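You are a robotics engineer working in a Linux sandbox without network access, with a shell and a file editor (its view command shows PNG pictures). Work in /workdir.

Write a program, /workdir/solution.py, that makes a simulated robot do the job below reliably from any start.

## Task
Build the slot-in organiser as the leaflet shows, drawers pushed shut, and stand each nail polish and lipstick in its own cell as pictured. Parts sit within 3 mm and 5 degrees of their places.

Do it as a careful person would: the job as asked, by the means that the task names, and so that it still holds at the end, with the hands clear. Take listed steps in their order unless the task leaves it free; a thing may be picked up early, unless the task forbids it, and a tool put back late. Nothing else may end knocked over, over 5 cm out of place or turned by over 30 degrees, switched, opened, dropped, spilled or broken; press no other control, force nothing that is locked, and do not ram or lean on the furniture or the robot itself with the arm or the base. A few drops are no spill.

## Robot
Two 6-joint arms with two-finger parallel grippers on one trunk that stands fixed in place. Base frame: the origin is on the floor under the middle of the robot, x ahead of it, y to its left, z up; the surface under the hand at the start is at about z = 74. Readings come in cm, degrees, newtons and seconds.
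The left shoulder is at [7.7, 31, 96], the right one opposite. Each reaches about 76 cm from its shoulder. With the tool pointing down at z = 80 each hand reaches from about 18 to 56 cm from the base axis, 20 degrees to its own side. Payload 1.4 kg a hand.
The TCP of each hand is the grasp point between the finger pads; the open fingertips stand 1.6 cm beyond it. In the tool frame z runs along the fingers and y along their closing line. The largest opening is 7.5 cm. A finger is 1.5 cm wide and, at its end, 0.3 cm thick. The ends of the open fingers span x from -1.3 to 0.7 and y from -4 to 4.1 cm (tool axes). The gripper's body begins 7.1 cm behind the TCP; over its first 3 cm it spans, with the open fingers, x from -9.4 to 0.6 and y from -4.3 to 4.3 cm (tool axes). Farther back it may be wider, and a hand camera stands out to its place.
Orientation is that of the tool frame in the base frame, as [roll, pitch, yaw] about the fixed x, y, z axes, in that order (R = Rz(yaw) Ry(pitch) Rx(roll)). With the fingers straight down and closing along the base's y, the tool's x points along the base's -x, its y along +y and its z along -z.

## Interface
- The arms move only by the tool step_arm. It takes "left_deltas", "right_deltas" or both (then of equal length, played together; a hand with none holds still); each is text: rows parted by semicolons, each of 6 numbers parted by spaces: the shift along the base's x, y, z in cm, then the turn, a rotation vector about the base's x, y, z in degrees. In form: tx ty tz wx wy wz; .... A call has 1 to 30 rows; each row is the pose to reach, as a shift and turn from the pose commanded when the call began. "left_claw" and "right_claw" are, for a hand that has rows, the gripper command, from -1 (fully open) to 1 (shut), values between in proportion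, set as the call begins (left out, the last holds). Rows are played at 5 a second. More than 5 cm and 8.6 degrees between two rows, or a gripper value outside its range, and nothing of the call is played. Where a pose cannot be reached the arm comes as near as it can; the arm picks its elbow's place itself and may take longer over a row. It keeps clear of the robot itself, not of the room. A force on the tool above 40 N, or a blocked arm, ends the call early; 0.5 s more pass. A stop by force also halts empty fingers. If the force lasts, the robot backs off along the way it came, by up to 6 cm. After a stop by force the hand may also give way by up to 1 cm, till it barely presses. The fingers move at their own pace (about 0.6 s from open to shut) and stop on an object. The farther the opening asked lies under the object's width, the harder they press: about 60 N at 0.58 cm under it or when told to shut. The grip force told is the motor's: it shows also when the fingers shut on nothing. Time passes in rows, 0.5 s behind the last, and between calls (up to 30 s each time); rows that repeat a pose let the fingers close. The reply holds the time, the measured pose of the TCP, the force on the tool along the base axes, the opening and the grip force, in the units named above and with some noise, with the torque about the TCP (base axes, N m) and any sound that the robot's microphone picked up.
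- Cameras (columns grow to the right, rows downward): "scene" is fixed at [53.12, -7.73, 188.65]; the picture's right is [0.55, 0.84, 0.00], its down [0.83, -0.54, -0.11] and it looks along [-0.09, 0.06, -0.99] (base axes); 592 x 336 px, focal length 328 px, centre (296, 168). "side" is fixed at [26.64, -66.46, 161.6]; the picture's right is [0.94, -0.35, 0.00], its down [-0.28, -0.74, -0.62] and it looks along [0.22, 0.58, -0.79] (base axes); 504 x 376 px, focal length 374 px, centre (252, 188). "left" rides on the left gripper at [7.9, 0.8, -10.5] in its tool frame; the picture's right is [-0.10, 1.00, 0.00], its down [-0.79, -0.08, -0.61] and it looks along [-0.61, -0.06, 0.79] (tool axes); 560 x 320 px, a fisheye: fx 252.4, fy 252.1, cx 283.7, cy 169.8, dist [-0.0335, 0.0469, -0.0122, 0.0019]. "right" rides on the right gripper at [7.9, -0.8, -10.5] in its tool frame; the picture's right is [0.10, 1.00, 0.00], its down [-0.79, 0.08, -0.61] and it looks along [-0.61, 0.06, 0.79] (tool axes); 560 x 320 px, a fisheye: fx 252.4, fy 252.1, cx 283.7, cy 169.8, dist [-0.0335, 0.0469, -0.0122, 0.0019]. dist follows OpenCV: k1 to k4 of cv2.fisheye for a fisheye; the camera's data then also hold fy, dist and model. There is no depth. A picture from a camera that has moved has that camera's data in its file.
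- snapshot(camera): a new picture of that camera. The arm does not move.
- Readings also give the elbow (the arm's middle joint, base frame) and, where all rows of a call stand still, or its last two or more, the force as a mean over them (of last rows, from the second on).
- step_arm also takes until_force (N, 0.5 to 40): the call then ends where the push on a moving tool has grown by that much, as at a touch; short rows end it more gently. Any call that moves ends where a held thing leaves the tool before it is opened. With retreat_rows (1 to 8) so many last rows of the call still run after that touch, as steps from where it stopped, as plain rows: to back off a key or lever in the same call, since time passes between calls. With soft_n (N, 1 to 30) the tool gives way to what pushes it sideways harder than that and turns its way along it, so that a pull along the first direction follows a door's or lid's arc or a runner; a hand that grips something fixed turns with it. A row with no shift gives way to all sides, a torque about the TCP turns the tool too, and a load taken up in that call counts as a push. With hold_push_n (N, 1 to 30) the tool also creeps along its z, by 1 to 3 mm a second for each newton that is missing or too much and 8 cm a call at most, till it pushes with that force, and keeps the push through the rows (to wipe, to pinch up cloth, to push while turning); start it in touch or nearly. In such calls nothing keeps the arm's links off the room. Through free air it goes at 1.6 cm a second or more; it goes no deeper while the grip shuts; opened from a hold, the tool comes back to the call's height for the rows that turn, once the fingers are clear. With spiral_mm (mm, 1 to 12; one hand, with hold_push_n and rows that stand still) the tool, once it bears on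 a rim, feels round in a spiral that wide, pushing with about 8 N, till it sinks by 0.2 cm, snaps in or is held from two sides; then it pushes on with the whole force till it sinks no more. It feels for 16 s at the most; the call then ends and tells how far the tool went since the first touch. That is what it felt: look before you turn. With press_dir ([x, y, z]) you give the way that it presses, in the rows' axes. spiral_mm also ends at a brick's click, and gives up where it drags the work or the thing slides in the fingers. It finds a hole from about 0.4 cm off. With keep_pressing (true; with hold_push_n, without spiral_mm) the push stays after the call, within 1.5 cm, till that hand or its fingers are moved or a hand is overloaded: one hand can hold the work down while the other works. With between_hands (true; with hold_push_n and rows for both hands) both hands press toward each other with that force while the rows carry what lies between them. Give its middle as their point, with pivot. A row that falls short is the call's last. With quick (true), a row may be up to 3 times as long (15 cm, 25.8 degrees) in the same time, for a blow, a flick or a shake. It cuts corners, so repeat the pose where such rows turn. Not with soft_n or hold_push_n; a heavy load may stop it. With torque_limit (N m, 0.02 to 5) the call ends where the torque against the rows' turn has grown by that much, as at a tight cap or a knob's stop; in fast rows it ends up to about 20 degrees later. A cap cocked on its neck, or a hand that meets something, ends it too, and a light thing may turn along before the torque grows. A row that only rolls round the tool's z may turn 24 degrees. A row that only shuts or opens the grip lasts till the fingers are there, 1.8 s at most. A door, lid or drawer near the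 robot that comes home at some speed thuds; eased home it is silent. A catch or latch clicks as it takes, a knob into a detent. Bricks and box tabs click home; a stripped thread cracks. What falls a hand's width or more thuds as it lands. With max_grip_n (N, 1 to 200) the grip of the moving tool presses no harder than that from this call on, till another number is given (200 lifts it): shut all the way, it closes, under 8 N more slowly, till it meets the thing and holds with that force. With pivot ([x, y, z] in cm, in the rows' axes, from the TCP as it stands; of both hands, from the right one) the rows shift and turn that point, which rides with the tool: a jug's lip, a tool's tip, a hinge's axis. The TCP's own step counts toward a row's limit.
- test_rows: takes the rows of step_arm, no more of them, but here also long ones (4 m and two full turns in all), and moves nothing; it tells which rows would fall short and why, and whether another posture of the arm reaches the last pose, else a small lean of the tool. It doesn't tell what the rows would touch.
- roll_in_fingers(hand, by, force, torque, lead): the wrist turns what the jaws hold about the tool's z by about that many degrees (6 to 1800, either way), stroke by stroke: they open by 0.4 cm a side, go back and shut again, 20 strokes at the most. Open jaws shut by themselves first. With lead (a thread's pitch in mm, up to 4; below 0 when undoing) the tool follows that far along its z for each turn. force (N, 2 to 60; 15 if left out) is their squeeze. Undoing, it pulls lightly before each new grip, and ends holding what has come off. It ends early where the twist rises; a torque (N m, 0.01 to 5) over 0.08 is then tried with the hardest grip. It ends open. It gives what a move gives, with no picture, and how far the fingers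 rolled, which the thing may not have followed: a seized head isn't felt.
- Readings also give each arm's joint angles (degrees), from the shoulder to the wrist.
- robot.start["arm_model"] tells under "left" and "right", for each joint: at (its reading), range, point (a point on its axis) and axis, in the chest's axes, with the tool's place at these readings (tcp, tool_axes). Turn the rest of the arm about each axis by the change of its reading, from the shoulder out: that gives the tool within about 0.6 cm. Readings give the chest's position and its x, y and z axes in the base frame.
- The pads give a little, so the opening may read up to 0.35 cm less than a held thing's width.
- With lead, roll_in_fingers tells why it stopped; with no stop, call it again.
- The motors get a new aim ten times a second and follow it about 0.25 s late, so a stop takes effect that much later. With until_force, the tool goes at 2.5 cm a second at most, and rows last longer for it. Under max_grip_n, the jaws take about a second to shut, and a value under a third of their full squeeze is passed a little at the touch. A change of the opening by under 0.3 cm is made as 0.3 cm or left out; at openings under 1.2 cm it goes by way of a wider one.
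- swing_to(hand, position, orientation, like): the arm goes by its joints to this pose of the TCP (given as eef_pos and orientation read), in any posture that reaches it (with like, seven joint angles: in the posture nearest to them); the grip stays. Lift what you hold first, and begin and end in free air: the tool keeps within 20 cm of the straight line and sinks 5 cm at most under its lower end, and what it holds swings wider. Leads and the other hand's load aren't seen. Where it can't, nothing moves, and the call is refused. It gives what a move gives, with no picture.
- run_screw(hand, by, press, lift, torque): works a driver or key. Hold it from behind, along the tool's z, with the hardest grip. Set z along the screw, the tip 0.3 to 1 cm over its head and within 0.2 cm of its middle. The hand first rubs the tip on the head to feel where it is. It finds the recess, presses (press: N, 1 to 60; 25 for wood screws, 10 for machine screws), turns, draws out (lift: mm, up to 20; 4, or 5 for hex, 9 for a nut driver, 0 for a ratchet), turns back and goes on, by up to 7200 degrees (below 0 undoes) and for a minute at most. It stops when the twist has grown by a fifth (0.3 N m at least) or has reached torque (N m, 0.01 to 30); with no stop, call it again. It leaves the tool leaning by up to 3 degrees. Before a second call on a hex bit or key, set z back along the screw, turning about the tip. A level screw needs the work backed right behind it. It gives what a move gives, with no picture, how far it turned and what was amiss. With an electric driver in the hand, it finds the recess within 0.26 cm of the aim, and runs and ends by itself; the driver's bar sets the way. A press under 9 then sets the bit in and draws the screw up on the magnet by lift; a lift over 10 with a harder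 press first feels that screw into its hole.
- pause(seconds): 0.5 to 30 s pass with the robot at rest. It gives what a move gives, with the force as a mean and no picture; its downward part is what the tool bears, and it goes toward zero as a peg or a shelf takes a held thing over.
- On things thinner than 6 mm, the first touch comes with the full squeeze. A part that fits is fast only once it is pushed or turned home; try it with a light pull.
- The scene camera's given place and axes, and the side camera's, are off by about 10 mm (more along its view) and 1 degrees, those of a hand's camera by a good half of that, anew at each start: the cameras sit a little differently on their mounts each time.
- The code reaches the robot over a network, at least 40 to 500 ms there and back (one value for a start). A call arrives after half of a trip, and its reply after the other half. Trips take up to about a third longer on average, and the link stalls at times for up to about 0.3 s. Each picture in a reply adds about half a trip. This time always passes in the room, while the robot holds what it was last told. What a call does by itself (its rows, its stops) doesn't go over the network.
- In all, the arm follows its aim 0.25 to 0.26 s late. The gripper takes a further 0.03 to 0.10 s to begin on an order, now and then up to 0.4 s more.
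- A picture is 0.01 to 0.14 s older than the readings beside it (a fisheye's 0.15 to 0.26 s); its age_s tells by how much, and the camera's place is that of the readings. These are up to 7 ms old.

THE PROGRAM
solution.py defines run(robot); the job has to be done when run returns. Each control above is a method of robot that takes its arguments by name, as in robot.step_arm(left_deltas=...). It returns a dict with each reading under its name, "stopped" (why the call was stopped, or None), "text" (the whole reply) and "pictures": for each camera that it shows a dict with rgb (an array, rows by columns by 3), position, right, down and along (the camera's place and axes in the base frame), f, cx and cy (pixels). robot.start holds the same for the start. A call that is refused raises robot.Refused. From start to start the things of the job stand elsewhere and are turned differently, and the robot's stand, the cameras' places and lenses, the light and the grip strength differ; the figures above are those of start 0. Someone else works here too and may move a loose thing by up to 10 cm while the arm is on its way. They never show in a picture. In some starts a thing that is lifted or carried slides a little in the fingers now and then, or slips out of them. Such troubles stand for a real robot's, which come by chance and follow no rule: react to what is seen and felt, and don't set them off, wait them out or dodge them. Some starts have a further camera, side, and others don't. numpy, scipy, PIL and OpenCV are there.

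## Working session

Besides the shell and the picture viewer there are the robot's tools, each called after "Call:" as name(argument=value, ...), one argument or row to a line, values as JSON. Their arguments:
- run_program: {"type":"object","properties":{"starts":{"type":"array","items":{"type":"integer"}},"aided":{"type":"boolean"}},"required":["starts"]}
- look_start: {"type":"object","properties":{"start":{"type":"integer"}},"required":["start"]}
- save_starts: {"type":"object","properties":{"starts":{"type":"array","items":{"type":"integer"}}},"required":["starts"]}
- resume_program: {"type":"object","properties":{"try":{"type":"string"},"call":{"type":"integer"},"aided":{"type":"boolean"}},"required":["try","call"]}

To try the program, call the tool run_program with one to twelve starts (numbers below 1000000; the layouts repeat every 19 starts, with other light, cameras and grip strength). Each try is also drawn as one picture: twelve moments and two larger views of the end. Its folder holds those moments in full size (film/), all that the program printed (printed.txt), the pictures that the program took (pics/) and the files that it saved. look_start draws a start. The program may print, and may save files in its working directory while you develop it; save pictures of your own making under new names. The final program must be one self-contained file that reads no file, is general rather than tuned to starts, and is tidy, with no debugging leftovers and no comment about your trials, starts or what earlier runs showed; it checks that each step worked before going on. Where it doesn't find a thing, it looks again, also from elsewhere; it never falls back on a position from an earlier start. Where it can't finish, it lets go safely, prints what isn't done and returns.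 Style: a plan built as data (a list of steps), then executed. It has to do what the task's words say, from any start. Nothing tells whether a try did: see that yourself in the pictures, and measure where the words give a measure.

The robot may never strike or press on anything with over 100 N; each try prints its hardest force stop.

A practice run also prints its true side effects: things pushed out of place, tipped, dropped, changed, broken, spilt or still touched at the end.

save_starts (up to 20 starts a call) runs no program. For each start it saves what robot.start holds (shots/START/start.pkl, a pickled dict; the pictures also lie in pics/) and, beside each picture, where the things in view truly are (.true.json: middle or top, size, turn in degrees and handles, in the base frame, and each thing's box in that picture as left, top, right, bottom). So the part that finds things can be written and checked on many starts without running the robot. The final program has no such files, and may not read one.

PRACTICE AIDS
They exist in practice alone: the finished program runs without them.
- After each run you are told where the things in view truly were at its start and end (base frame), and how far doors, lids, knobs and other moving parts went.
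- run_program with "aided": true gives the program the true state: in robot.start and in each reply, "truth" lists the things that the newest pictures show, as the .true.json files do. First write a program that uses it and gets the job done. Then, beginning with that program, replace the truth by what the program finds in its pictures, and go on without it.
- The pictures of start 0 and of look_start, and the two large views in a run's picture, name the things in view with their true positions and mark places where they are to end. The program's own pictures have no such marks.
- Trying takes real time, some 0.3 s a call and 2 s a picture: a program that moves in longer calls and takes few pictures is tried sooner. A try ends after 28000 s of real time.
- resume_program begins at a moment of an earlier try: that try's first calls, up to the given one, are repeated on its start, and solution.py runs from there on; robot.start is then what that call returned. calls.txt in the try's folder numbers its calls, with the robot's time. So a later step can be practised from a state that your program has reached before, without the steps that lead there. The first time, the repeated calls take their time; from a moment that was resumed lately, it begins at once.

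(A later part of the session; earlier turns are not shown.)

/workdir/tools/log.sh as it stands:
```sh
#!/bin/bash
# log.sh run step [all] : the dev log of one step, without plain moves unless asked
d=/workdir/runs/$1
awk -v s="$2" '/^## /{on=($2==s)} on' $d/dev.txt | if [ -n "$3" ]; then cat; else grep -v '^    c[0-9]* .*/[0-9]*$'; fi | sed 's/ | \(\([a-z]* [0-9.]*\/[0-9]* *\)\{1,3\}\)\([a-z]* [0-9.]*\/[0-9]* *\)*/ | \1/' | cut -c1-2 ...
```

```bash
cd /workdir; for s in 19 22 27 31 32 33 35 36; do echo "== $s"; grep '^F \|GAVE\|done' runs/027_start$s/printed.txt | cut -c1-130; done; cat tools/devkit.py | head -150
```

```text
== 19
F 22 pink lipstick c603 the pink lipstick does not sit in its place
done to 99
== 22
done to 99
== 27
F 22 pink lipstick c596 the pink lipstick did not go home
F 22 pink lipstick c624 the pink lipstick did not go home
F 24 orange lipstick c686 the right arm could not go on
F 24 orange lipstick c687 the right arm could not go on
F 24 orange lipstick c688 the right arm could not go on
F 24 orange lipstick c689 the right arm could not go on
F 24 orange lipstick c690 the right arm could not go on
F 24 orange lipstick c691 the right arm could not go on
GAVE UP 24 the right arm could not go on
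== 31
F 22 pink lipstick c646 the pink lipstick does not sit in its place
F 23 purple lipstick c705 the purple lipstick is not where it was
F 24 orange lipstick c772 the orange lipstick does not sit in its place
F 24 orange lipstick c812 the orange lipstick does not sit in its place
done to 99
== 32
F 8 first drawer c274 the first drawer is just out of reach
F 9 first drawer c306 the right arm could not go on
F 17 teal polish c514 the teal polish was held in a way that does not reach its place
F 17 teal polish c523 stopped in row 5 (right hand): the held thing left the tool; the comma
F 21 red lipstick c697 the red lipstick does not sit in its place
done to 99
== 33
F 2 base c33 the base is not where it was
F 5 left side c132 the left side did not slip in
F 8 first drawer c247 something is in the way of the right hand
F 8 first drawer c249 something is in the way of the right hand
F 13 left divider c385 the deck is not where it was
F 15 middle divider c444 the middle divider is not where it was
done to 99
== 35
F 23 purple lipstick c633 stopped in row 10 (right hand): the held thing left the tool; the comm
F 23 purple lipstick c643 the purple lipstick is not where it was
F 23 purple lipstick c647 the purple lipstick is not where it was
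F 23 purple lipstick c656 the purple lipstick is not where it was
F 23 purple lipstick c663 the purple lipstick is not where it was
F 23 purple lipstick c667 the purple lipstick is not where it was
GAVE UP 23 the purple lipstick is not where it was
== 36
F 2 base c33 the base is not where it was
F 21 red lipstick c591 the red lipstick does not sit in its place
F 23 purple lipstick c670 the purple lipstick is not where it was
F 23 purple lipstick c682 the purple lipstick is not where it was
F 23 purple lipstick c718 the purple lipstick does not sit in its place
F 24 orange lipstick c784 the orange lipstick did not go home
done to 99

np.set_printoptions(precision=2,suppress=True,linewidth=190)
import time as _time, base64 as _b64, zlib as _zlib
_log=open('dev.txt','w')
def dev(*a):
    print(*a,file=_log,flush=True)
def overlay(fit,view,sc=2):
    im=cv2.resize(np.clip(view.what.rgb,0,255).astype(np.uint8)[:,:,::-1],None,fx=sc,fy=sc,interpolation=cv2.INTER_CUBIC)
    for e in fit.edges:
        if e.view is not view: continue
        d,s=e.nearest(0.8); px=view.what.project(apply(inv(view.T)@e.body.T,e.p))
        for q,dd,ss in zip(px,d,s):
            cv2.circle(im,tuple(np.rint(((q+.5)*sc-.5)*16).astype(int).tolist()),14,(0,200,0) if abs(dd)<1 and ss>.2 else (0,0,255),-1,cv2.LINE_AA,4)
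    return im[::-1,::-1].copy() if view.what.fisheye else im
def short(n): return ''.join(x[:3] for x in n.split())
def f(v,p=2): return '['+' '.join('%.*f'%(p if i<3 else 1,x) for i,x in enumerate(np.ravel(v)))+']'
_fit0=Sight.fit
def _fit(self):
    t=_time.process_time(); _fit0(self); t=_time.process_time()-t; n=self.world.robot.n
    try:
        cv2.imwrite('L%04d%s.jpg'%(n,'w'*(self.wider>1)),np.vstack([overlay(self.last,v) for v in self.views.values()]),[1,85])
    except Exception as e: dev('overlay',e)
    dev('  L%d%s %.1fs'%(n,'w'*(self.wider>1),t),' '.join('%s%s'%(a.name[0],f(offset(a.T,self.nodes[a].T))) for a in self.views),'|',' '.join('%s %.2f/%d'%(short(x.name),*self.alone[x]) for x in self.things if self.alone[x][1]>3),
        *[' grip'+f(offset(x.at,inv(self.nodes[x.on].T)@self.nodes[x].T)) for x in self.things if isinstance(x.on,Arm)])
    tr=truth_list(self.world.robot.last); out=[]
    for x in self.things[:2]:
        c=apply(self.nodes[x].T,x.middle); key=x.name.split()[-1].replace('side','side panel') if 'back' not in x.name else 'back'
        cand=[t for t in tr if key in t['name'] and 'centre' in t]
        if cand:
            t=min(cand,key=lambda t:np.linalg.norm(c-t['centre'])); T=self.nodes[x].T
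            out.append('%s err%s yaw %.1f/%.0f tilt %.1f/%s'%(short(x.name),f(c-t['centre']),yaw_of(T),t.get('yaw',0),tilt_of(T),t.get('tilt')))
    if out: dev('     truth',' '.join(out))
    return self
Sight.fit=_fit
_work0=work_in
def work_in(world,arm,seat,turned,stroke):
    x=arm.holds
    try: _work0(world,arm,seat,turned,stroke)
    finally:
        P=inv(seat)@x.T@inv(turned); dev('   stroke spot',f(apply(P,stroke.spot)-stroke.spot),'want',f(apply(stroke.at,stroke.spot)-stroke.spot),'rot',f(rotvec(P[:3,:3]),1),'want',f(rotvec(stroke.at[:3,:3]),1))
def truth_list(r):
    t=r.get('truth',[]); return t['things'] if isinstance(t,dict) else t
_send0=World._send
def _send(self,a,rows,claw):
    try: _send0(self,a,rows,claw)
    finally:
        r=self.robot.last
        extra=[l[:110] for l in r['text'].split('\n') if l and not l.startswith(('time_s','left_','right_','chest','left joints','right joints'))]
        dev('    c%d t%.0f %s n%d at%s off%s F%s w%.2f/%.0f'%(self.robot.n,r['time_s'],a.name[0],len(rows),f(a.read[:3,3],1),f(np.r_[a.read[:3,3]-a.aim[:3,3],rotvec(a.read[:3,:3]@a.aim[:3,:3].T)]),f(a.force,0),a.opening,a.squeeze),*extra)
World._send=_send
_find0=Search.find
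def _find(self,thing,*a,**k):
    r=_find0(self,thing,*a,**k); dev('  find',thing.name,r and '%.2f %s yaw %.0f tilt %.0f'%(r[0],f(r[1][:3,3],1),yaw_of(r[1]),tilt_of(r[1]))); return r
Search.find=_find
_facing0=Search.facing
def _facing(self,thing,T):
    r=_facing0(self,thing,T); dev('  facing',thing.name,'%.0f %.2f'%(yaw_of(T),r)); return r
Search.facing=_facing
def dump(w):
    nm=lambda x:x and x.name
    d=dict(things={x.name:{k:(nm(v) if k=='on' else v) for k,v in x.__dict__.items() if k not in('shape','balls','weight','middle')} for x in w.things.values()},
       arms={a.name:{k:(nm(v) if k=='holds' else v) for k,v in a.__dict__.items() if k!='lens'} for a in w.arms},
       fx=[(x.shape.boxes,x.at) for x in w.fixtures],rest={k:v for k,v in w.__dict__.items() if k not in('robot','left','right','arms','things','fixtures')})
    return _b64.b64encode(_zlib.compress(_pickle.dumps(d))).decode()
WALL=66.
def undump(robot,s):
    d=_pickle.loads(_zlib.decompress(_b64.b64decode(s))); w=World.__new__(World); w.robot=robot; w.__dict__.update(d['rest'])
    w.things={n:Thing(n,sh) for n,sh in SHAPES.items()}; w.left,w.right=w.arms=[Arm.__new__(Arm),Arm.__new__(Arm)]
    by={**w.things,'left':w.left,'right':w.right,None:None}
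    for n,v in d['things'].items(): w.things[n].__dict__.update(v,on=by[v['on']])
    for n,v in d['arms'].items(): by[n].__dict__.update(v,holds=by[v['holds']]); by[n].__dict__.setdefault('wall',WALL if n=='left' else WALL-160)
    w.fixtures=[]
    for h,T in d['fx']: w.fixtures.append(Thing('fixture',Solid('white',list(np.reshape(h,(-1,2,3))),spacing=9))); w.fixtures[-1].put(None,T,np.zeros(6))
    return w
def mark(w,tag):
    open('state_%s.txt'%tag,'w').write('%d\n%s'%(w.robot.n,dump(w))); dev('== %s call %d cpu %.0f'%(tag,w.robot.n,_time.process_time()))

_misfit0=misfit
def misfit(thing,T):
    r=_misfit0(thing,T); dev('   misfit %.2f'%r,f(offset(T,thing.T))); return r
_learn0=Arm.learn
def _learn(self,true,cov):
    far=apart(self.seen_at,self.read); e=self.error; _learn0(self,true,cov)
    print(self.name[0],*np.r_[far,self.solve(self.read)[0],self.error,self.error-e].round(2),file=_errs,flush=True)
Arm.learn=_learn; _errs=open('errs.txt','w')
```

```bash
cd /workdir; tools/log.sh 027_start31 22 all | tail -70
```

```text
    c637 t1473 l n3 at[40.6 1.7 88.0] off[-0.04 0.00 0.05 0.1 0.1 -0.0] F[-1 0 -0] w2.13/58
    c638 t1475 l n2 at[40.6 1.6 88.0] off[-0.07 -0.05 0.05 0.1 0.1 -0.1] F[0 0 1] w3.38/0
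    c639 t1478 l n10 at[40.3 1.5 91.8] off[-0.01 0.01 -0.12 0.0 -0.0 -0.1] F[-0 0 0] w3.38/0
  L641 0.5s l[-0.02 0.02 0.01 -0.0 -0.1 0.0] r[-0.00 0.00 0.01 -0.0 -0.0 -0.0] | pinlip 0.62/73 dec 0.89/357 londiv 0.76/128 
     truth pinlip err[-1.54 -5.37 0.25] yaw -136.7/99 tilt 0.6/0 dec err[-0.68 -0.69 0.01] yaw -91.7/-92 tilt 0.1/0
   misfit 1.23 [0.32 -0.01 0.35 -0.0 0.5 0.0]
    c642 t1483 l n9 at[39.3 8.4 101.0] off[-0.10 -0.03 0.11 0.3 -0.0 -0.2] F[0 -1 0] w3.38/0
    c643 t1484 l n2 at[39.4 8.4 100.9] off[-0.09 -0.06 0.10 0.0 -0.0 -0.2] F[1 -0 1] w7.41/0
  L644 0.3s l[-0.22 -0.26 0.57 0.3 -0.9 -0.4] | pinlip 0.82/27 dec 0.57/193 londiv 0.85/40 
     truth pinlip err[-1.53 -5.19 0.25] yaw -137.4/99 tilt 1.1/0 dec err[-0.59 -0.58 0.03] yaw -92.4/-92 tilt 0.2/0
  L644w 0.5s l[-0.36 -0.30 0.62 0.3 -0.9 -0.8] | pinlip 0.68/34 dec 0.87/208 londiv 0.89/40 
     truth pinlip err[-1.62 -5.29 0.23] yaw -137.0/99 tilt 1.0/0 dec err[-0.67 -0.67 0.01] yaw -92.0/-92 tilt 0.1/0
   misfit 1.38 [0.36 -0.08 0.32 0.6 0.6 -0.0]
    c645 t1488 l n6 at[39.3 12.6 98.7] off[-0.07 0.07 0.16 0.1 -0.3 -0.2] F[1 -1 -1] w7.41/0
  L646 0.3s l[0.07 -0.22 0.41 0.4 -0.3 -0.4] | pinlip 0.76/33 dec 0.94/174 londiv 0.70/39 
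     truth pinlip err[-1.64 -5.14 0.18] yaw -137.1/99 tilt 1.4/0 dec err[-0.64 -0.60 0.04] yaw -92.1/-92 tilt 0.3/0
   misfit 1.43 [0.37 -0.13 0.25 1.2 0.0 -0.0]
FAILED the pink lipstick does not sit in its place
== f22_0 call 646 cpu 93
## 22 fit_in pink lipstick 1
    c647 t1492 l n11 at[40.9 2.3 96.5] off[-0.00 0.05 0.03 0.0 0.1 -0.1] F[-1 1 -0] w7.41/0
  L648 0.3s l[0.43 0.10 -1.25 -1.5 1.3 0.4] | pinlip 0.61/39 dec 0.95/303 middiv 0.97/23 
     truth pinlip err[-1.61 -5.37 0.19] yaw -136.9/99 tilt 0.6/0 dec err[-0.67 -0.66 0.02] yaw -91.9/-92 tilt 0.1/0
    c649 t1495 l n4 at[40.9 2.2 96.5] off[-0.00 -0.04 0.06 0.1 -0.1 -0.2] F[1 0 -0] w3.99/0
    c650 t1498 l n11 at[40.7 1.8 91.3] off[-0.13 -0.05 0.13 -0.2 -0.2 -0.3] F[-1 0 -0] w3.99/0
  L651 0.3s l[-0.02 -0.01 -0.03 -0.1 0.4 0.1] | pinlip 0.59/57 dec 0.91/317 middiv 1.00/24 
     truth pinlip err[-1.62 -5.39 0.14] yaw -136.8/99 tilt 0.5/0 dec err[-0.66 -0.65 0.01] yaw -91.8/-92 tilt 0.0/0
    c652 t1502 l n10 at[40.9 2.2 88.2] off[-0.09 0.08 0.08 -0.1 -0.0 -0.2] F[-1 -0 0] w3.99/0
    c653 t1504 l n4 at[40.9 2.2 87.9] off[-0.11 0.10 -0.15 0.1 0.2 -0.2] F[-1 1 1] w2.13/58
    c654 t1508 l n12 at[41.0 2.2 91.9] off[0.11 0.03 0.11 0.0 -0.1 -0.0] F[-0 -0 -0] w2.13/59
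    c655 t1512 r n16 at[21.0 -42.2 103.0] off[0.09 0.29 -0.07 0.0 -0.0 0.4] F[0 -1 -0] w7.49/0
    c656 t1514 l n6 at[41.2 2.4 93.2] off[-0.02 0.10 -0.05 -0.1 0.1 -0.1] F[0 0 -2] w2.13/58
    c657 t1519 r n17 at[30.5 -13.2 106.6] off[0.09 -0.15 -0.12 0.1 0.4 -0.3] F[-0 -1 -1] w7.49/0
  L659 0.7s l[-0.13 -0.01 0.13 0.1 -0.3 0.0] r[-0.03 0.01 -0.00 -0.0 -0.0 0.0] | pinlip 0.83/65 dec 0.89/362 londiv 0.79/118 grip[-0.05 -0.01 0.05 -0.0 0.0 -0.0]
     truth pinlip err[-1.51 -5.17 5.09] yaw -136.9/99 tilt 0.5/0 dec err[-0.68 -0.62 0.02] yaw -91.7/-92 tilt 0.1/0
    c660 t1523 l n6 at[41.0 2.5 91.8] off[-0.17 0.12 -0.11 0.1 0.3 -0.0] F[0 -1 -0] w2.09/58
  L662 0.6s l[0.08 -0.01 0.00 0.0 -0.1 -0.1] r[0.02 -0.00 -0.00 0.0 0.0 0.0] | pinlip 0.77/64 dec 0.90/368 londiv 0.81/121 grip[0.00 -0.01 -0.01 -0.1 0.0 -0.0]
     truth pinlip err[-1.59 -4.97 3.69] yaw -136.6/99 tilt 0.3/0 dec err[-0.71 -0.66 0.02] yaw -91.7/-92 tilt 0.2/0
    c663 t1526 l n4 at[41.1 2.3 92.0] off[-0.01 0.08 0.12 0.1 -0.0 0.0] F[-0 1 -0] w2.09/58
  L665 0.5s l[0.07 -0.01 0.00 -0.0 -0.0 -0.1] r[0.03 -0.01 -0.00 0.0 -0.0 0.0] | pinlip 0.77/63 dec 0.91/369 londiv 0.81/120 grip[0.01 -0.01 -0.01 -0.1 0.0 -0.0]
     truth pinlip err[-1.47 -5.06 3.89] yaw -136.6/99 tilt 0.2/0 dec err[-0.74 -0.69 0.02] yaw -91.8/-92 tilt 0.2/0
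    c666 t1532 l n12 at[41.2 2.1 88.7] off[0.15 -0.07 0.14 -0.2 -0.2 0.0] F[1 0 1] w2.09/58
  L668 0.5s l[0.06 -0.03 -0.01 0.0 -0.0 -0.0] r[0.02 -0.01 -0.00 0.0 -0.0 0.0] | pinlip 0.47/57 dec 0.90/378 londiv 0.85/127 grip[-0.04 0.00 -0.00 0.0 0.3 0.0]
     truth pinlip err[-1.31 -5.30 0.59] yaw -136.6/99 tilt 0.6/0 dec err[-0.74 -0.72 0.02] yaw -91.8/-92 tilt 0.2/0
  L668w 0.6s l[0.08 -0.04 -0.01 0.1 -0.0 -0.0] r[0.08 -0.02 -0.01 -0.1 -0.1 -0.0] | pinlip 0.46/60 dec 0.90/380 londiv 0.85/128 grip[-0.11 0.02 0.04 0.1 0.6 0.0]
     truth pinlip err[-1.27 -5.25 0.63] yaw -136.6/99 tilt 0.9/0 dec err[-0.74 -0.69 0.02] yaw -91.8/-92 tilt 0.2/0
    c669 t1536 l n4 at[41.1 2.0 88.5] off[0.06 -0.04 -0.02 0.0 -0.0 0.1] F[0 -0 -0] w2.09/58
  L671 0.5s l[0.00 0.02 0.00 0.0 -0.0 0.0] r[0.01 0.00 -0.00 -0.0 -0.0 -0.0] | pinlip 0.47/57 dec 0.89/374 londiv 0.85/130 grip[-0.00 0.00 0.02 0.0 -0.1 -0.0]
     truth pinlip err[-1.44 -5.33 0.44] yaw -136.6/99 tilt 0.2/0 dec err[-0.74 -0.70 0.02] yaw -91.8/-92 tilt 0.2/0
  L671w 0.6s l[-0.00 0.03 0.00 0.0 -0.0 0.1] r[0.09 -0.03 -0.03 -0.1 -0.1 -0.1] | pinlip 0.47/57 dec 0.89/375 londiv 0.85/131 grip[-0.03 0.02 0.04 0.1 0.1 0.0]
     truth pinlip err[-1.41 -5.33 0.46] yaw -136.7/99 tilt 0.4/0 dec err[-0.74 -0.71 0.02] yaw -91.8/-92 tilt 0.2/0
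    c672 t1540 l n4 at[41.0 2.1 88.4] off[0.01 0.01 -0.11 0.2 0.2 0.1] F[1 0 0] w2.09/58
  L674 0.5s l[0.01 -0.01 0.00 0.0 -0.0 0.0] r[0.01 -0.00 -0.02 0.0 -0.0 -0.0] | pinlip 0.46/57 dec 0.92/373 londiv 0.83/133 grip[-0.00 0.00 0.00 0.0 0.0 0.0]
     truth pinlip err[-1.52 -5.26 0.31] yaw -136.7/99 tilt 0.2/0 dec err[-0.74 -0.71 0.02] yaw -91.8/-92 tilt 0.2/0
  L674w 0.6s l[0.02 -0.02 0.00 0.0 -0.0 0.0] r[0.09 -0.01 -0.10 -0.1 -0.1 -0.1] | pinlip 0.46/57 dec 0.91/373 londiv 0.83/134 grip[-0.01 0.02 0.01 0.1 0.1 0.0]
     truth pinlip err[-1.51 -5.26 0.32] yaw -136.7/99 tilt 0.2/0 dec err[-0.74 -0.70 0.02] yaw -91.8/-92 tilt 0.2/0
    c675 t1544 l n6 at[41.0 2.1 88.0] off[-0.02 0.06 0.05 0.2 0.2 0.1] F[1 -1 3] w2.09/58
   stroke spot [-0.08 -0.04 -0.05] want [0.00 0.00 -0.10] rot [-0.2 0.2 0.1] want [0.0 0.0 0.0]
  L677 0.5s l[-0.01 0.02 0.01 0.0 -0.0 0.0] r[0.01 0.01 -0.01 -0.1 -0.0 -0.1] | pinlip 0.45/57 dec 0.90/370 londiv 0.78/136 grip[0.01 0.00 -0.00 0.0 -0.1 -0.0]
     truth pinlip err[-1.54 -5.19 -0.03] yaw -136.6/99 tilt 0.1/0 dec err[-0.72 -0.67 0.02] yaw -91.7/-92 tilt 0.2/0
  L677w 0.6s l[-0.03 0.03 0.01 0.0 -0.1 0.1] r[0.07 -0.03 -0.07 -0.1 -0.1 -0.1] | pinlip 0.45/59 dec 0.90/370 londiv 0.79/135 grip[-0.21 0.01 0.10 0.1 1.1 -0.0]
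     truth pinlip err[-1.44 -5.12 0.07] yaw -136.7/99 tilt 1.2/0 dec err[-0.73 -0.69 0.02] yaw -91.8/-92 tilt 0.2/0
   misfit 0.89 [0.23 -0.12 0.06 -0.2 -0.1 0.1]
    c678 t1549 l n3 at[40.8 2.2 88.0] off[0.01 0.10 -0.00 -0.0 0.0 -0.1] F[0 -0 0] w2.09/58
    c679 t1550 l n2 at[40.8 2.2 88.0] off[-0.03 0.13 -0.01 0.1 0.1 -0.1] F[-0 1 -0] w3.38/0
    c680 t1553 l n9 at[40.4 2.0 91.8] off[-0.12 0.04 -0.21 -0.0 -0.0 -0.1] F[0 -0 0] w3.38/0
  L682 0.5s l[0.01 0.01 0.01 -0.0 -0.1 -0.0] r[0.01 0.00 -0.01 -0.0 -0.0 0.0] | pinlip 0.58/73 dec 0.89/358 londiv 0.73/140 
     truth pinlip err[-1.66 -5.13 0.07] yaw -136.6/99 tilt 0.3/0 dec err[-0.73 -0.68 0.02] yaw -91.7/-92 tilt 0.2/0
   misfit 1.00 [0.26 -0.21 0.15 0.2 -0.1 0.1]
== 23 call 682 cpu 101
```

```bash
cd /workdir; python3 - <<'E'
import cv2,numpy as np
ims=[cv2.imread('runs/027_start31/L%04d.jpg'%n) for n in (674,682)]
print([i.shape for i in ims])
cv2.imwrite('v/a.jpg',np.hstack([i[:,200:920] for i in ims]),[1,90])
E
```

```text
[(1280, 1120, 3), (1280, 1120, 3)]
```

View /workdir/v/a.jpg

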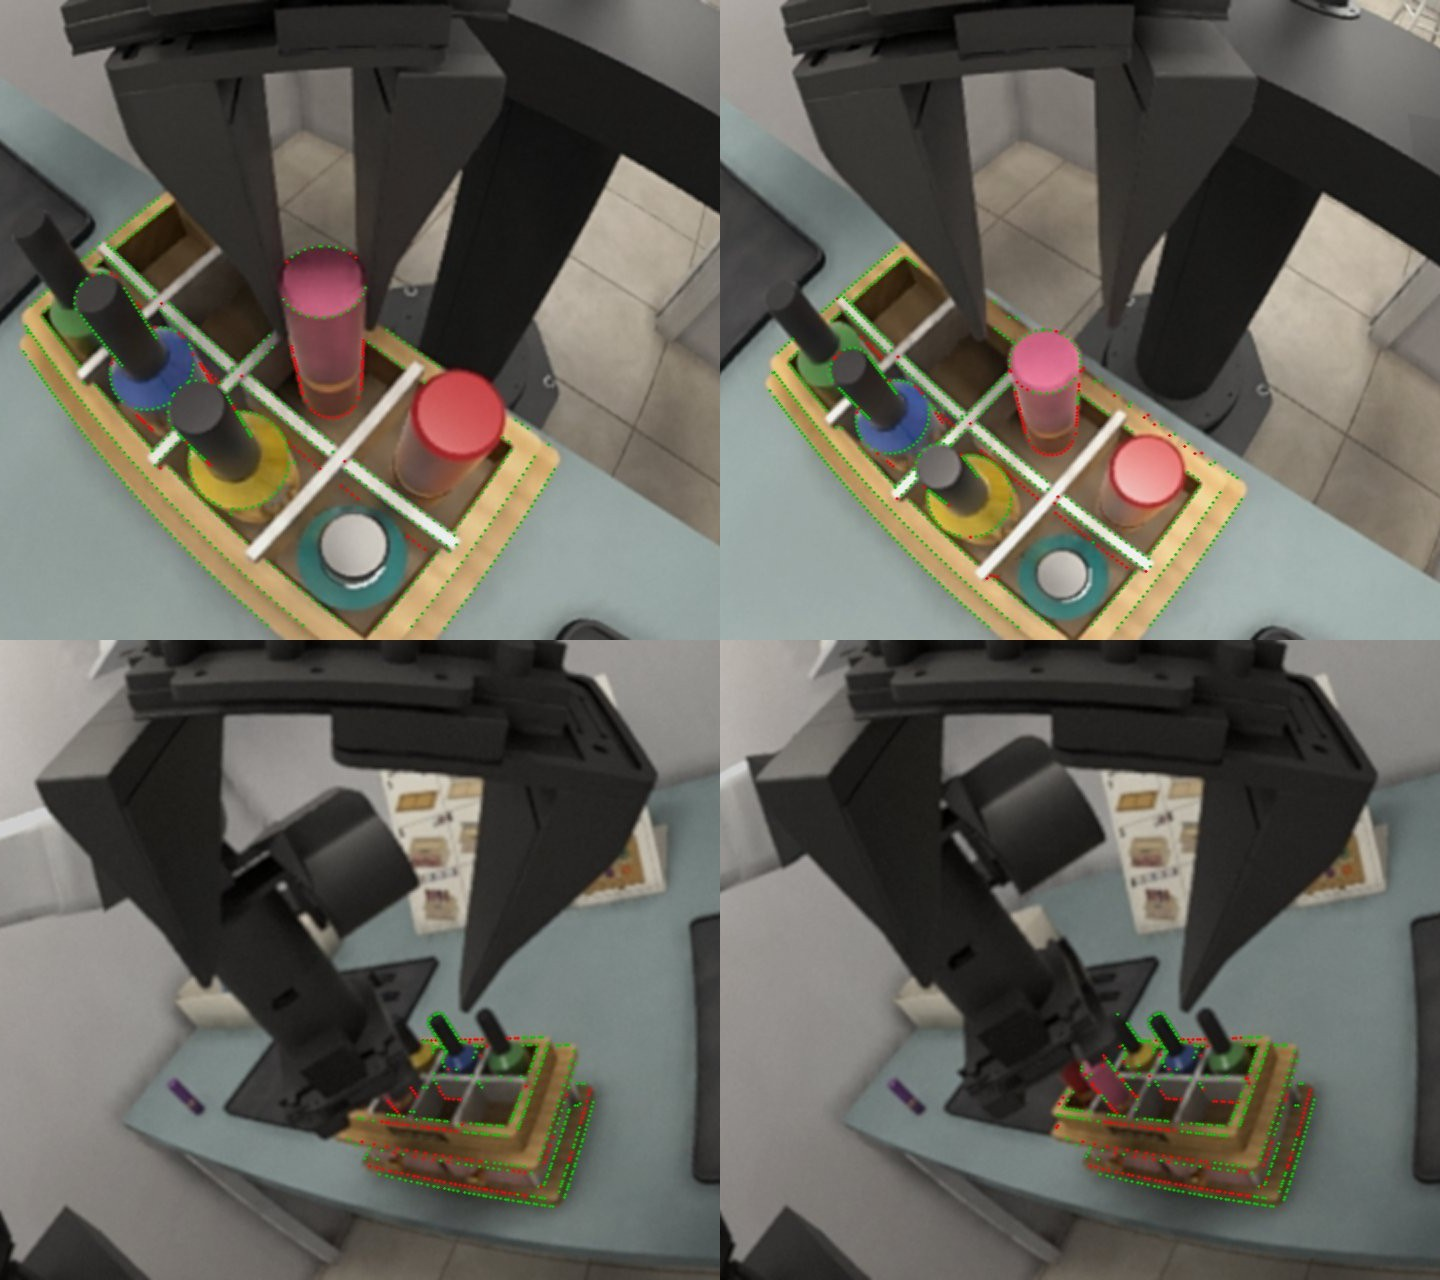

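```bash
cd /workdir; for f in runs/*/dev.txt; do awk -v f=$f '/^## /{s=$0} /held thing left/{if(!/^FAILED/) print f, s, substr($0,1,150)}' $f; done; ls runs | wc -l; ls runs/027_start35; cat runs/027_start35/printed.txt | tail -20
```

```text
runs/013_start0/dev.txt ## 2 set_base base 0     c21 t51 r n30 at[41.3 -1.8 77.5] off[0.00 0.00 0.00 0.0 0.0 0.0] F[0 0 0] w0.00/46 stopped in row 21 (right hand): the held thing left the tool; t
runs/014_start0/dev.txt ## 2 set_base base 0     c21 t51 r n30 at[42.3 -2.1 77.4] off[0.00 0.00 0.00 0.0 0.0 0.0] F[2 -1 3] w0.00/46 stopped in row 19 (right hand): the held thing left the tool; 
runs/023_start12/dev.txt ## 2 set_base base 0     c23 t57 r n30 at[48.9 -57.1 85.5] off[0.00 0.00 0.00 0.0 0.0 0.0] F[1 -1 1] w0.00/45 heard: thud stopped in row 25 (right hand): the held thing le
runs/024_start1/dev.txt ## 8 fit_in first drawer 0     c183 t438 r n30 at[44.7 -38.2 100.1] off[0.00 0.00 0.00 0.0 0.0 0.0] F[0 1 1] w0.00/40 heard: thud stopped in row 8 (right hand): the held thing l
runs/024_start12/dev.txt ## 2 set_base base 0     c38 t86 l n24 at[49.6 3.3 76.2] off[0.00 0.00 0.00 0.0 0.0 0.0] F[-1 0 -0] w0.12/0 stopped in row 7 (left hand): the held thing left the tool; the
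runs/024_start14/dev.txt ## 2 set_base base 0     c28 t75 r n27 at[40.9 -8.0 76.0] off[0.00 0.00 0.00 0.0 0.0 0.0] F[0 -1 1] w0.05/0 stopped in row 13 (right hand): the held thing left the tool; t
runs/024_start18/dev.txt ## 2 set_base base 0     c38 t86 r n30 at[54.8 -8.0 76.8] off[0.00 0.00 0.00 0.0 0.0 0.0] F[-0 -0 -1] w0.00/0 stopped in row 6 (right hand): the held thing left the tool; 
runs/024_start18/dev.txt ## 2 set_base base 1     c50 t106 r n30 at[54.4 -8.3 76.9] off[0.00 0.00 0.00 0.0 0.0 0.0] F[-1 0 -0] w0.00/0 stopped in row 12 (right hand): the held thing left the tool;
runs/024_start18/dev.txt ## 2 set_base base 3     c66 t139 r n30 at[53.6 -8.4 76.9] off[0.00 0.00 0.00 0.0 0.0 0.0] F[0 -0 -0] w0.00/0 stopped in row 10 (right hand): the held thing left the tool;
runs/026_start12/dev.txt ## 5 fit_in left side 0     c128 t260 l n22 at[53.7 38.7 90.2] off[0.00 0.00 0.00 0.0 0.0 0.0] F[1 0 1] w0.00/41 stopped in row 5 (left hand): the held thing left the tool; t
runs/027_start32/dev.txt ## 17 fit_in teal polish 1     c523 t1167 r n24 at[52.4 -44.5 85.9] off[0.00 0.00 0.00 0.0 0.0 0.0] F[-3 0 -0] w0.00/44 stopped in row 5 (right hand): the held thing left the to
runs/027_start35/dev.txt ## 23 fit_in purple lipstick 0     c633 t1186 r n30 at[51.9 -14.4 101.0] off[0.00 0.00 0.00 0.0 0.0 0.0] F[-0 -1 -1] w0.00/43 heard: thud stopped in row 10 (right hand): the held th
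80
L0006.jpg
L0008.jpg
L0010.jpg
L0012.jpg
L0014.jpg
L0016.jpg
L0019.jpg
L0024.jpg
L0030.jpg
L0032.jpg
L0034.jpg
L0041.jpg
L0044.jpg
L0047.jpg
L0052.jpg
L0058.jpg
L0060.jpg
L0063.jpg
L0068.jpg
L0074.jpg
L0076.jpg
L0079.jpg
L0084.jpg
L0090.jpg
L0092.jpg
L0095.jpg
L0102.jpg
L0104.jpg
L0106.jpg
L0115.jpg
L0118.jpg
L0126.jpg
L0131.jpg
L0133.jpg
L0136.jpg
L0143.jpg
L0146.jpg
L0157.jpg
L0162.jpg
L0164.jpg
L0167.jpg
L0175.jpg
L0178.jpg
L0189.jpg
L0194.jpg
L0197.jpg
L0200.jpg
L0209.jpg
L0212.jpg
L0220.jpg
L0225.jpg
L0227.jpg
L0230.jpg
L0239.jpg
L0242.jpg
L0252.jpg
L0257.jpg
L0259.jpg
L0262.jpg
L0264.jpg
L0268.jpg
L0271.jpg
L0278.jpg
L0281.jpg
L0291.jpg
L0296.jpg
L0298.jpg
L0301.jpg
L0303.jpg
L0307.jpg
L0310.jpg
L0318.jpg
L0321.jpg
L0328.jpg
L0333.jpg
L0335.jpg
L0338.jpg
L0346.jpg
L0349.jpg
L0358.jpg
L0363.jpg
L0365.jpg
L0368.jpg
L0376.jpg
L0379.jpg
L0388.jpg
L0388w.jpg
L0393.jpg
L0395.jpg
L0398.jpg
L0405.jpg
L0408.jpg
L0417.jpg
L0422.jpg
L0424.jpg
L0427.jpg
L0434.jpg
L0436.jpg
L0439.jpg
L0448.jpg
L0451.jpg
L0454.jpg
L0457.jpg
L0462.jpg
L0464.jpg
L0467.jpg
L0475.jpg
L0478.jpg
L0481.jpg
L0484.jpg
L0487.jpg
L0490.jpg
L0495.jpg
L0497.jpg
L0500.jpg
L0507.jpg
L0510.jpg
L0513.jpg
L0513w.jpg
L0516.jpg
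L0521.jpg
L0523.jpg
L0526.jpg
L0533.jpg
L0536.jpg
L0539.jpg
L0542.jpg
L0545.jpg
L0548.jpg
L0553.jpg
L0556.jpg
L0559.jpg
L0568.jpg
L0571.jpg
L0574.jpg
L0577.jpg
L0580.jpg
L0583.jpg
L0588.jpg
L0591.jpg
L0594.jpg
L0603.jpg
L0606.jpg
L0609.jpg
L0612.jpg
L0612w.jpg
L0615.jpg
L0615w.jpg
L0618.jpg
L0618w.jpg
L0623.jpg
L0626.jpg
L0629.jpg
L0636.jpg
L0636w.jpg
L0638.jpg
L0638w.jpg
L0640.jpg
L0643.jpg
L0645.jpg
L0645w.jpg
L0647.jpg
L0649.jpg
L0649w.jpg
L0651.jpg
L0654.jpg
L0656.jpg
L0659.jpg
L0659w.jpg
L0661.jpg
L0661w.jpg
L0663.jpg
L0665.jpg
L0665w.jpg
L0667.jpg
L0669.jpg
L0669w.jpg
L0671.jpg
calls.txt
dev.txt
errs.txt
film
film.png
log.pkl
pics
printed.txt
solution.py
state_1.txt
state_10.txt
state_11.txt
state_12.txt
state_13.txt
state_14.txt
state_15.txt
state_16.txt
state_17.txt
state_18.txt
state_19.txt
state_2.txt
state_20.txt
state_21.txt
state_22.txt
state_23.txt
state_3.txt
state_4.txt
state_5.txt
state_6.txt
state_7.txt
state_8.txt
state_9.txt
state_end.txt
state_f23_0.txt
state_f23_1.txt
state_f23_2.txt
state_f23_3.txt
state_f23_4.txt
state_f23_5.txt
F 23 purple lipstick c633 stopped in row 10 (right hand): the held thing left the tool; the comm
F 23 purple lipstick c643 the purple lipstick is not where it was
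F 23 purple lipstick c647 the purple lipstick is not where it was
F 23 purple lipstick c656 the purple lipstick is not where it was
F 23 purple lipstick c663 the purple lipstick is not where it was
F 23 purple lipstick c667 the purple lipstick is not where it was
GAVE UP 23 the purple lipstick is not where it was
```

```bash
cd /workdir; tools/log.sh 027_start35 23 all | cut -c1-220 | head -90
```

```text
## 23 fit_in purple lipstick 0
    c624 t1166 l n30 at[21.0 42.6 103.2] off[0.10 0.07 0.16 0.1 -0.3 -0.0] F[1 0 0] w3.40/0
    c625 t1171 r n21 at[54.0 -15.6 87.9] off[-0.11 0.12 0.03 0.1 0.2 0.2] F[-2 -1 -0] w7.48/0
  L626 0.2s r[0.08 -0.20 0.06 1.6 1.1 -1.5] | purlip 0.86/51 oralip 0.78/22 bas 0.49/50 
     truth purlip err[16.51 -15.76 -7.24] yaw 119.8/-155 tilt 0.1/0 oralip err[14.47 -7.75 -7.26] yaw 15.1/-155 tilt 0.2/0
    c627 t1173 r n4 at[54.0 -15.6 87.8] off[-0.05 0.10 -0.08 -0.1 0.3 -0.0] F[-2 -1 -1] w3.98/0
    c628 t1175 r n9 at[54.1 -15.7 84.2] off[0.01 0.15 0.26 0.2 -0.1 0.1] F[0 0 1] w3.98/0
  L629 0.2s r[-0.16 0.01 -0.03 -0.3 -0.1 0.1] | purlip 0.89/68 oralip 1.00/18 bas 0.50/60 
     truth purlip err[16.54 -15.75 -7.25] yaw 119.8/-155 tilt 0.2/0 oralip err[14.44 -7.72 -7.26] yaw 15.1/-155 tilt 0.2/0
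    c630 t1178 r n10 at[54.0 -15.9 80.8] off[-0.06 0.04 -0.03 0.1 -0.0 0.1] F[-1 -0 -0] w3.98/0
    c631 t1180 r n4 at[54.0 -15.9 80.7] off[-0.08 -0.01 -0.14 0.0 0.2 0.1] F[-1 0 1] w2.14/55
    c632 t1182 r n8 at[53.8 -16.0 82.4] off[-0.21 -0.07 -0.12 0.0 0.2 -0.0] F[-1 0 -1] w2.14/55
    c633 t1186 r n30 at[51.9 -14.4 101.0] off[0.00 0.00 0.00 0.0 0.0 0.0] F[-0 -1 -1] w0.00/43 heard: thud stopped in row 10 (right hand): the held thing left the tool; the commanded pose is now the m
FAILED stopped in row 10 (right hand): the held thing left the tool; the commanded pose is now the measured one
== f23_0 call 633 cpu 86
## 23 fit_in purple lipstick 1
    c634 t1192 r n29 at[47.8 -18.3 94.3] off[0.03 -0.04 0.09 0.1 -0.0 -0.2] F[1 0 -1] w0.00/41
    c635 t1194 r n2 at[47.7 -18.3 94.1] off[-0.07 0.02 -0.06 -0.3 0.1 0.3] F[0 1 0] w7.48/0
  find purple lipstick 0.77 [47.1 -17.0 74.0] yaw -0 tilt 0
  L636 0.1s r[-0.03 -0.31 0.08 0.9 -0.1 0.3] | purlip 0.26/36
     truth purlip err[14.13 -13.97 -7.20] yaw -75.8/-155 tilt 0.0/0
  L636w 0.1s r[-0.10 -0.66 0.23 2.7 -0.0 0.5] | purlip 0.23/39
     truth purlip err[15.25 -13.89 -7.20] yaw -75.8/-155 tilt 0.0/0
  L636 0.1s r[0.01 -0.07 -0.16 -0.1 -0.2 0.1] | purlip 0.46/36
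     truth purlip err[9.85 -16.70 -7.20] yaw 0.0/-155 tilt 0.0/0
  L636w 0.1s r[0.16 -0.24 -0.52 -0.3 -0.5 0.2] | purlip 0.43/36
     truth purlip err[9.85 -16.59 -7.20] yaw 0.0/-155 tilt 0.0/0
    c637 t1198 r n9 at[45.0 -20.9 91.1] off[0.00 0.13 0.15 -0.2 0.2 0.1] F[2 0 0] w7.48/0
  find purple lipstick None
  L638 0.1s r[0.02 -0.23 0.10 0.7 0.1 0.2] | purlip 0.11/46
     truth purlip err[14.53 -13.51 -7.20] yaw -75.8/-155 tilt 0.0/0
  L638w 0.1s r[0.11 -0.68 0.26 1.4 0.3 0.7] | purlip 0.13/45
     truth purlip err[15.27 -13.60 -7.20] yaw -75.8/-155 tilt 0.0/0
    c639 t1202 r n15 at[47.7 -11.7 94.6] off[0.10 0.07 -0.02 0.1 0.0 0.1] F[-0 0 0] w7.48/0
  find purple lipstick 1.47 [49.9 -14.5 74.0] yaw -0 tilt 0
  L640 0.1s r[0.15 -0.45 0.02 1.4 0.2 0.6] | purlip 0.72/23
     truth purlip err[13.54 -14.12 -7.20] yaw -75.8/-155 tilt 0.0/0
  L640 0.1s r[0.09 -0.04 -0.14 0.3 0.2 0.2] | purlip 0.71/24
     truth purlip err[12.82 -14.35 -7.20] yaw -0.0/-155 tilt 0.0/0
    c641 t1209 r n30 at[50.7 -13.5 90.5] off[0.17 0.21 2.83 0.3 -1.6 0.1] F[4 1 0] w7.48/0
    c642 t1211 r n5 at[50.6 -13.6 87.6] off[0.06 0.16 -0.10 0.2 -0.4 0.0] F[0 -0 1] w7.48/0
  L643 0.4s r[0.29 -0.27 0.20 1.6 0.7 0.1] | purlip 0.23/54 oralip 1.00/47 bas 0.44/21 
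     truth purlip err[13.89 -14.72 -7.20] yaw -75.8/-155 tilt 0.0/0 oralip err[14.43 -7.69 -7.25] yaw 15.1/-155 tilt 0.2/0
FAILED the purple lipstick is not where it was
== f23_1 call 643 cpu 89
## 23 fit_in purple lipstick 2
    c644 t1215 r n14 at[44.9 -21.3 92.8] off[0.28 -0.02 0.06 -0.1 -0.1 0.1] F[1 1 -0] w7.48/0
  find purple lipstick 1.10 [45.5 -15.8 74.0] yaw 0 tilt 0
  L645 0.1s r[-0.01 -0.03 0.01 0.0 -0.1 -0.0] | purlip 0.25/36
     truth purlip err[13.65 -14.15 -7.20] yaw -75.8/-155 tilt 0.0/0
  L645w 0.1s r[-0.02 -0.12 0.10 0.1 -0.3 -0.4] | purlip 0.27/36
     truth purlip err[13.58 -14.20 -7.20] yaw -75.8/-155 tilt 0.0/0
  L645 0.1s r[0.01 0.01 -0.02 0.0 0.0 0.0] | purlip 0.56/21
     truth purlip err[8.28 -15.52 -7.20] yaw 0.0/-155 tilt 0.0/0
  L645w 0.1s r[0.07 0.09 -0.18 0.0 0.4 0.3] | purlip 0.55/20
     truth purlip err[8.30 -15.46 -7.20] yaw 0.0/-155 tilt 0.0/0
    c646 t1221 r n20 at[46.2 -15.8 87.9] off[-0.13 0.10 -0.01 0.2 0.1 -0.0] F[-1 -1 -0] w7.48/0
  L647 0.3s r[-0.39 -0.24 -0.12 -0.6 -0.6 0.3] | purlip 0.32/29 bas 1.00/17 dec 0.87/197 
     truth purlip err[8.10 -15.23 -7.20] yaw 0.0/-155 tilt 0.0/0 bas err[-0.10 0.17 0.12] yaw -91.6/-91 tilt 0.3/0
FAILED the purple lipstick is not where it was
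== f23_2 call 647 cpu 90
## 23 fit_in purple lipstick 3
    c648 t1224 r n13 at[40.6 -21.9 93.5] off[0.05 0.04 -0.10 -0.3 -0.0 0.2] F[1 0 -0] w7.48/0
  find purple lipstick 0.70 [47.2 -17.0 74.0] yaw -0 tilt 0
  L649 0.1s r[0.05 0.22 -0.06 -0.3 0.0 -0.2] | purlip 0.38/26
     truth purlip err[7.77 -16.18 -7.20] yaw 0.0/-155 tilt 0.0/0
  L649w 0.1s r[0.61 0.59 -0.95 -1.8 0.3 -0.9] | purlip 0.48/26
     truth purlip err[8.52 -15.54 -7.20] yaw 0.0/-155 tilt 0.0/0
  L649 0.1s r[0.13 0.15 -0.29 -0.5 -0.1 -0.2] | purlip 0.46/38
     truth purlip err[10.30 -16.59 -7.20] yaw 0.0/-155 tilt 0.0/0
  L649w 0.1s r[0.59 0.09 -1.11 -1.5 -0.2 -0.9] | purlip 0.42/36
     truth purlip err[10.70 -16.36 -7.20] yaw 0.0/-155 tilt 0.0/0
    c650 t1229 r n13 at[45.6 -15.6 87.7] off[0.06 0.07 -0.20 -0.0 0.2 0.1] F[-1 0 1] w7.48/0
  L651 0.2s r[0.00 -0.02 0.03 0.0 0.1 -0.1] | purlip 0.59/29 dec 0.96/106 grepol 0.96/71
     truth purlip err[8.08 -14.85 -7.20] yaw 0.0/-155 tilt 0.0/0 bas err[-0.08 0.17 0.12] yaw -91.6/-91 tilt 0.3/0
    c652 t1231 r n4 at[45.6 -15.7 87.5] off[0.02 0.01 -0.34 -0.0 0.2 0.3] F[1 -0 0] w3.98/0
    c653 t1233 r n10 at[45.2 -15.1 83.9] off[0.07 -0.07 0.00 0.1 -0.1 0.1] F[0 0 -0] w3.98/0
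  L654 0.3s r[0.03 -0.04 -0.01 0.0 0.2 -0.1] | purlip 0.58/16 dec 0.99/104 grepol 0.76/90
     truth purlip err[7.25 -14.73 -7.21] yaw 0.0/-155 tilt 0.0/0 rigsid err[-0.12 0.16 0.11] yaw -1.6/-1 tilt 0.4/0
    c655 t1235 r n4 at[44.2 -14.8 83.6] off[-0.15 -0.01 -0.29 -0.0 0.4 0.2] F[1 1 0] w3.98/0
  L656 0.2s r[-0.00 0.00 0.01 -0.0 0.2 -0.0] | purlip 0.00/12 dec 0.91/141 grepol 0.70/94
     truth purlip err[7.24 -14.72 -7.21] yaw 0.0/-155 tilt 0.0/0 rigsid err[-0.11 0.15 0.11] yaw -1.6/-1 tilt 0.4/0
FAILED the purple lipstick is not where it was
== f23_3 call 656 cpu 92
## 23 fit_in purple lipstick 4
    c657 t1240 r n18 at[37.9 -14.7 94.5] off[0.09 0.16 0.03 0.0 0.1 -0.1] F[0 -0 1] w3.98/0
    c658 t1241 r n2 at[37.9 -14.7 94.5] off[0.08 0.16 0.02 0.0 0.1 -0.1] F[0 -0 -0] w7.48/0
  find purple lipstick None
  L659 0.0s r[0.11 -0.01 0.04 -0.0 0.2 0.0] | purlip 0.76/12
     truth purlip err[8.79 -14.57 -7.20] yaw 0.0/-155 tilt 0.0/0
```

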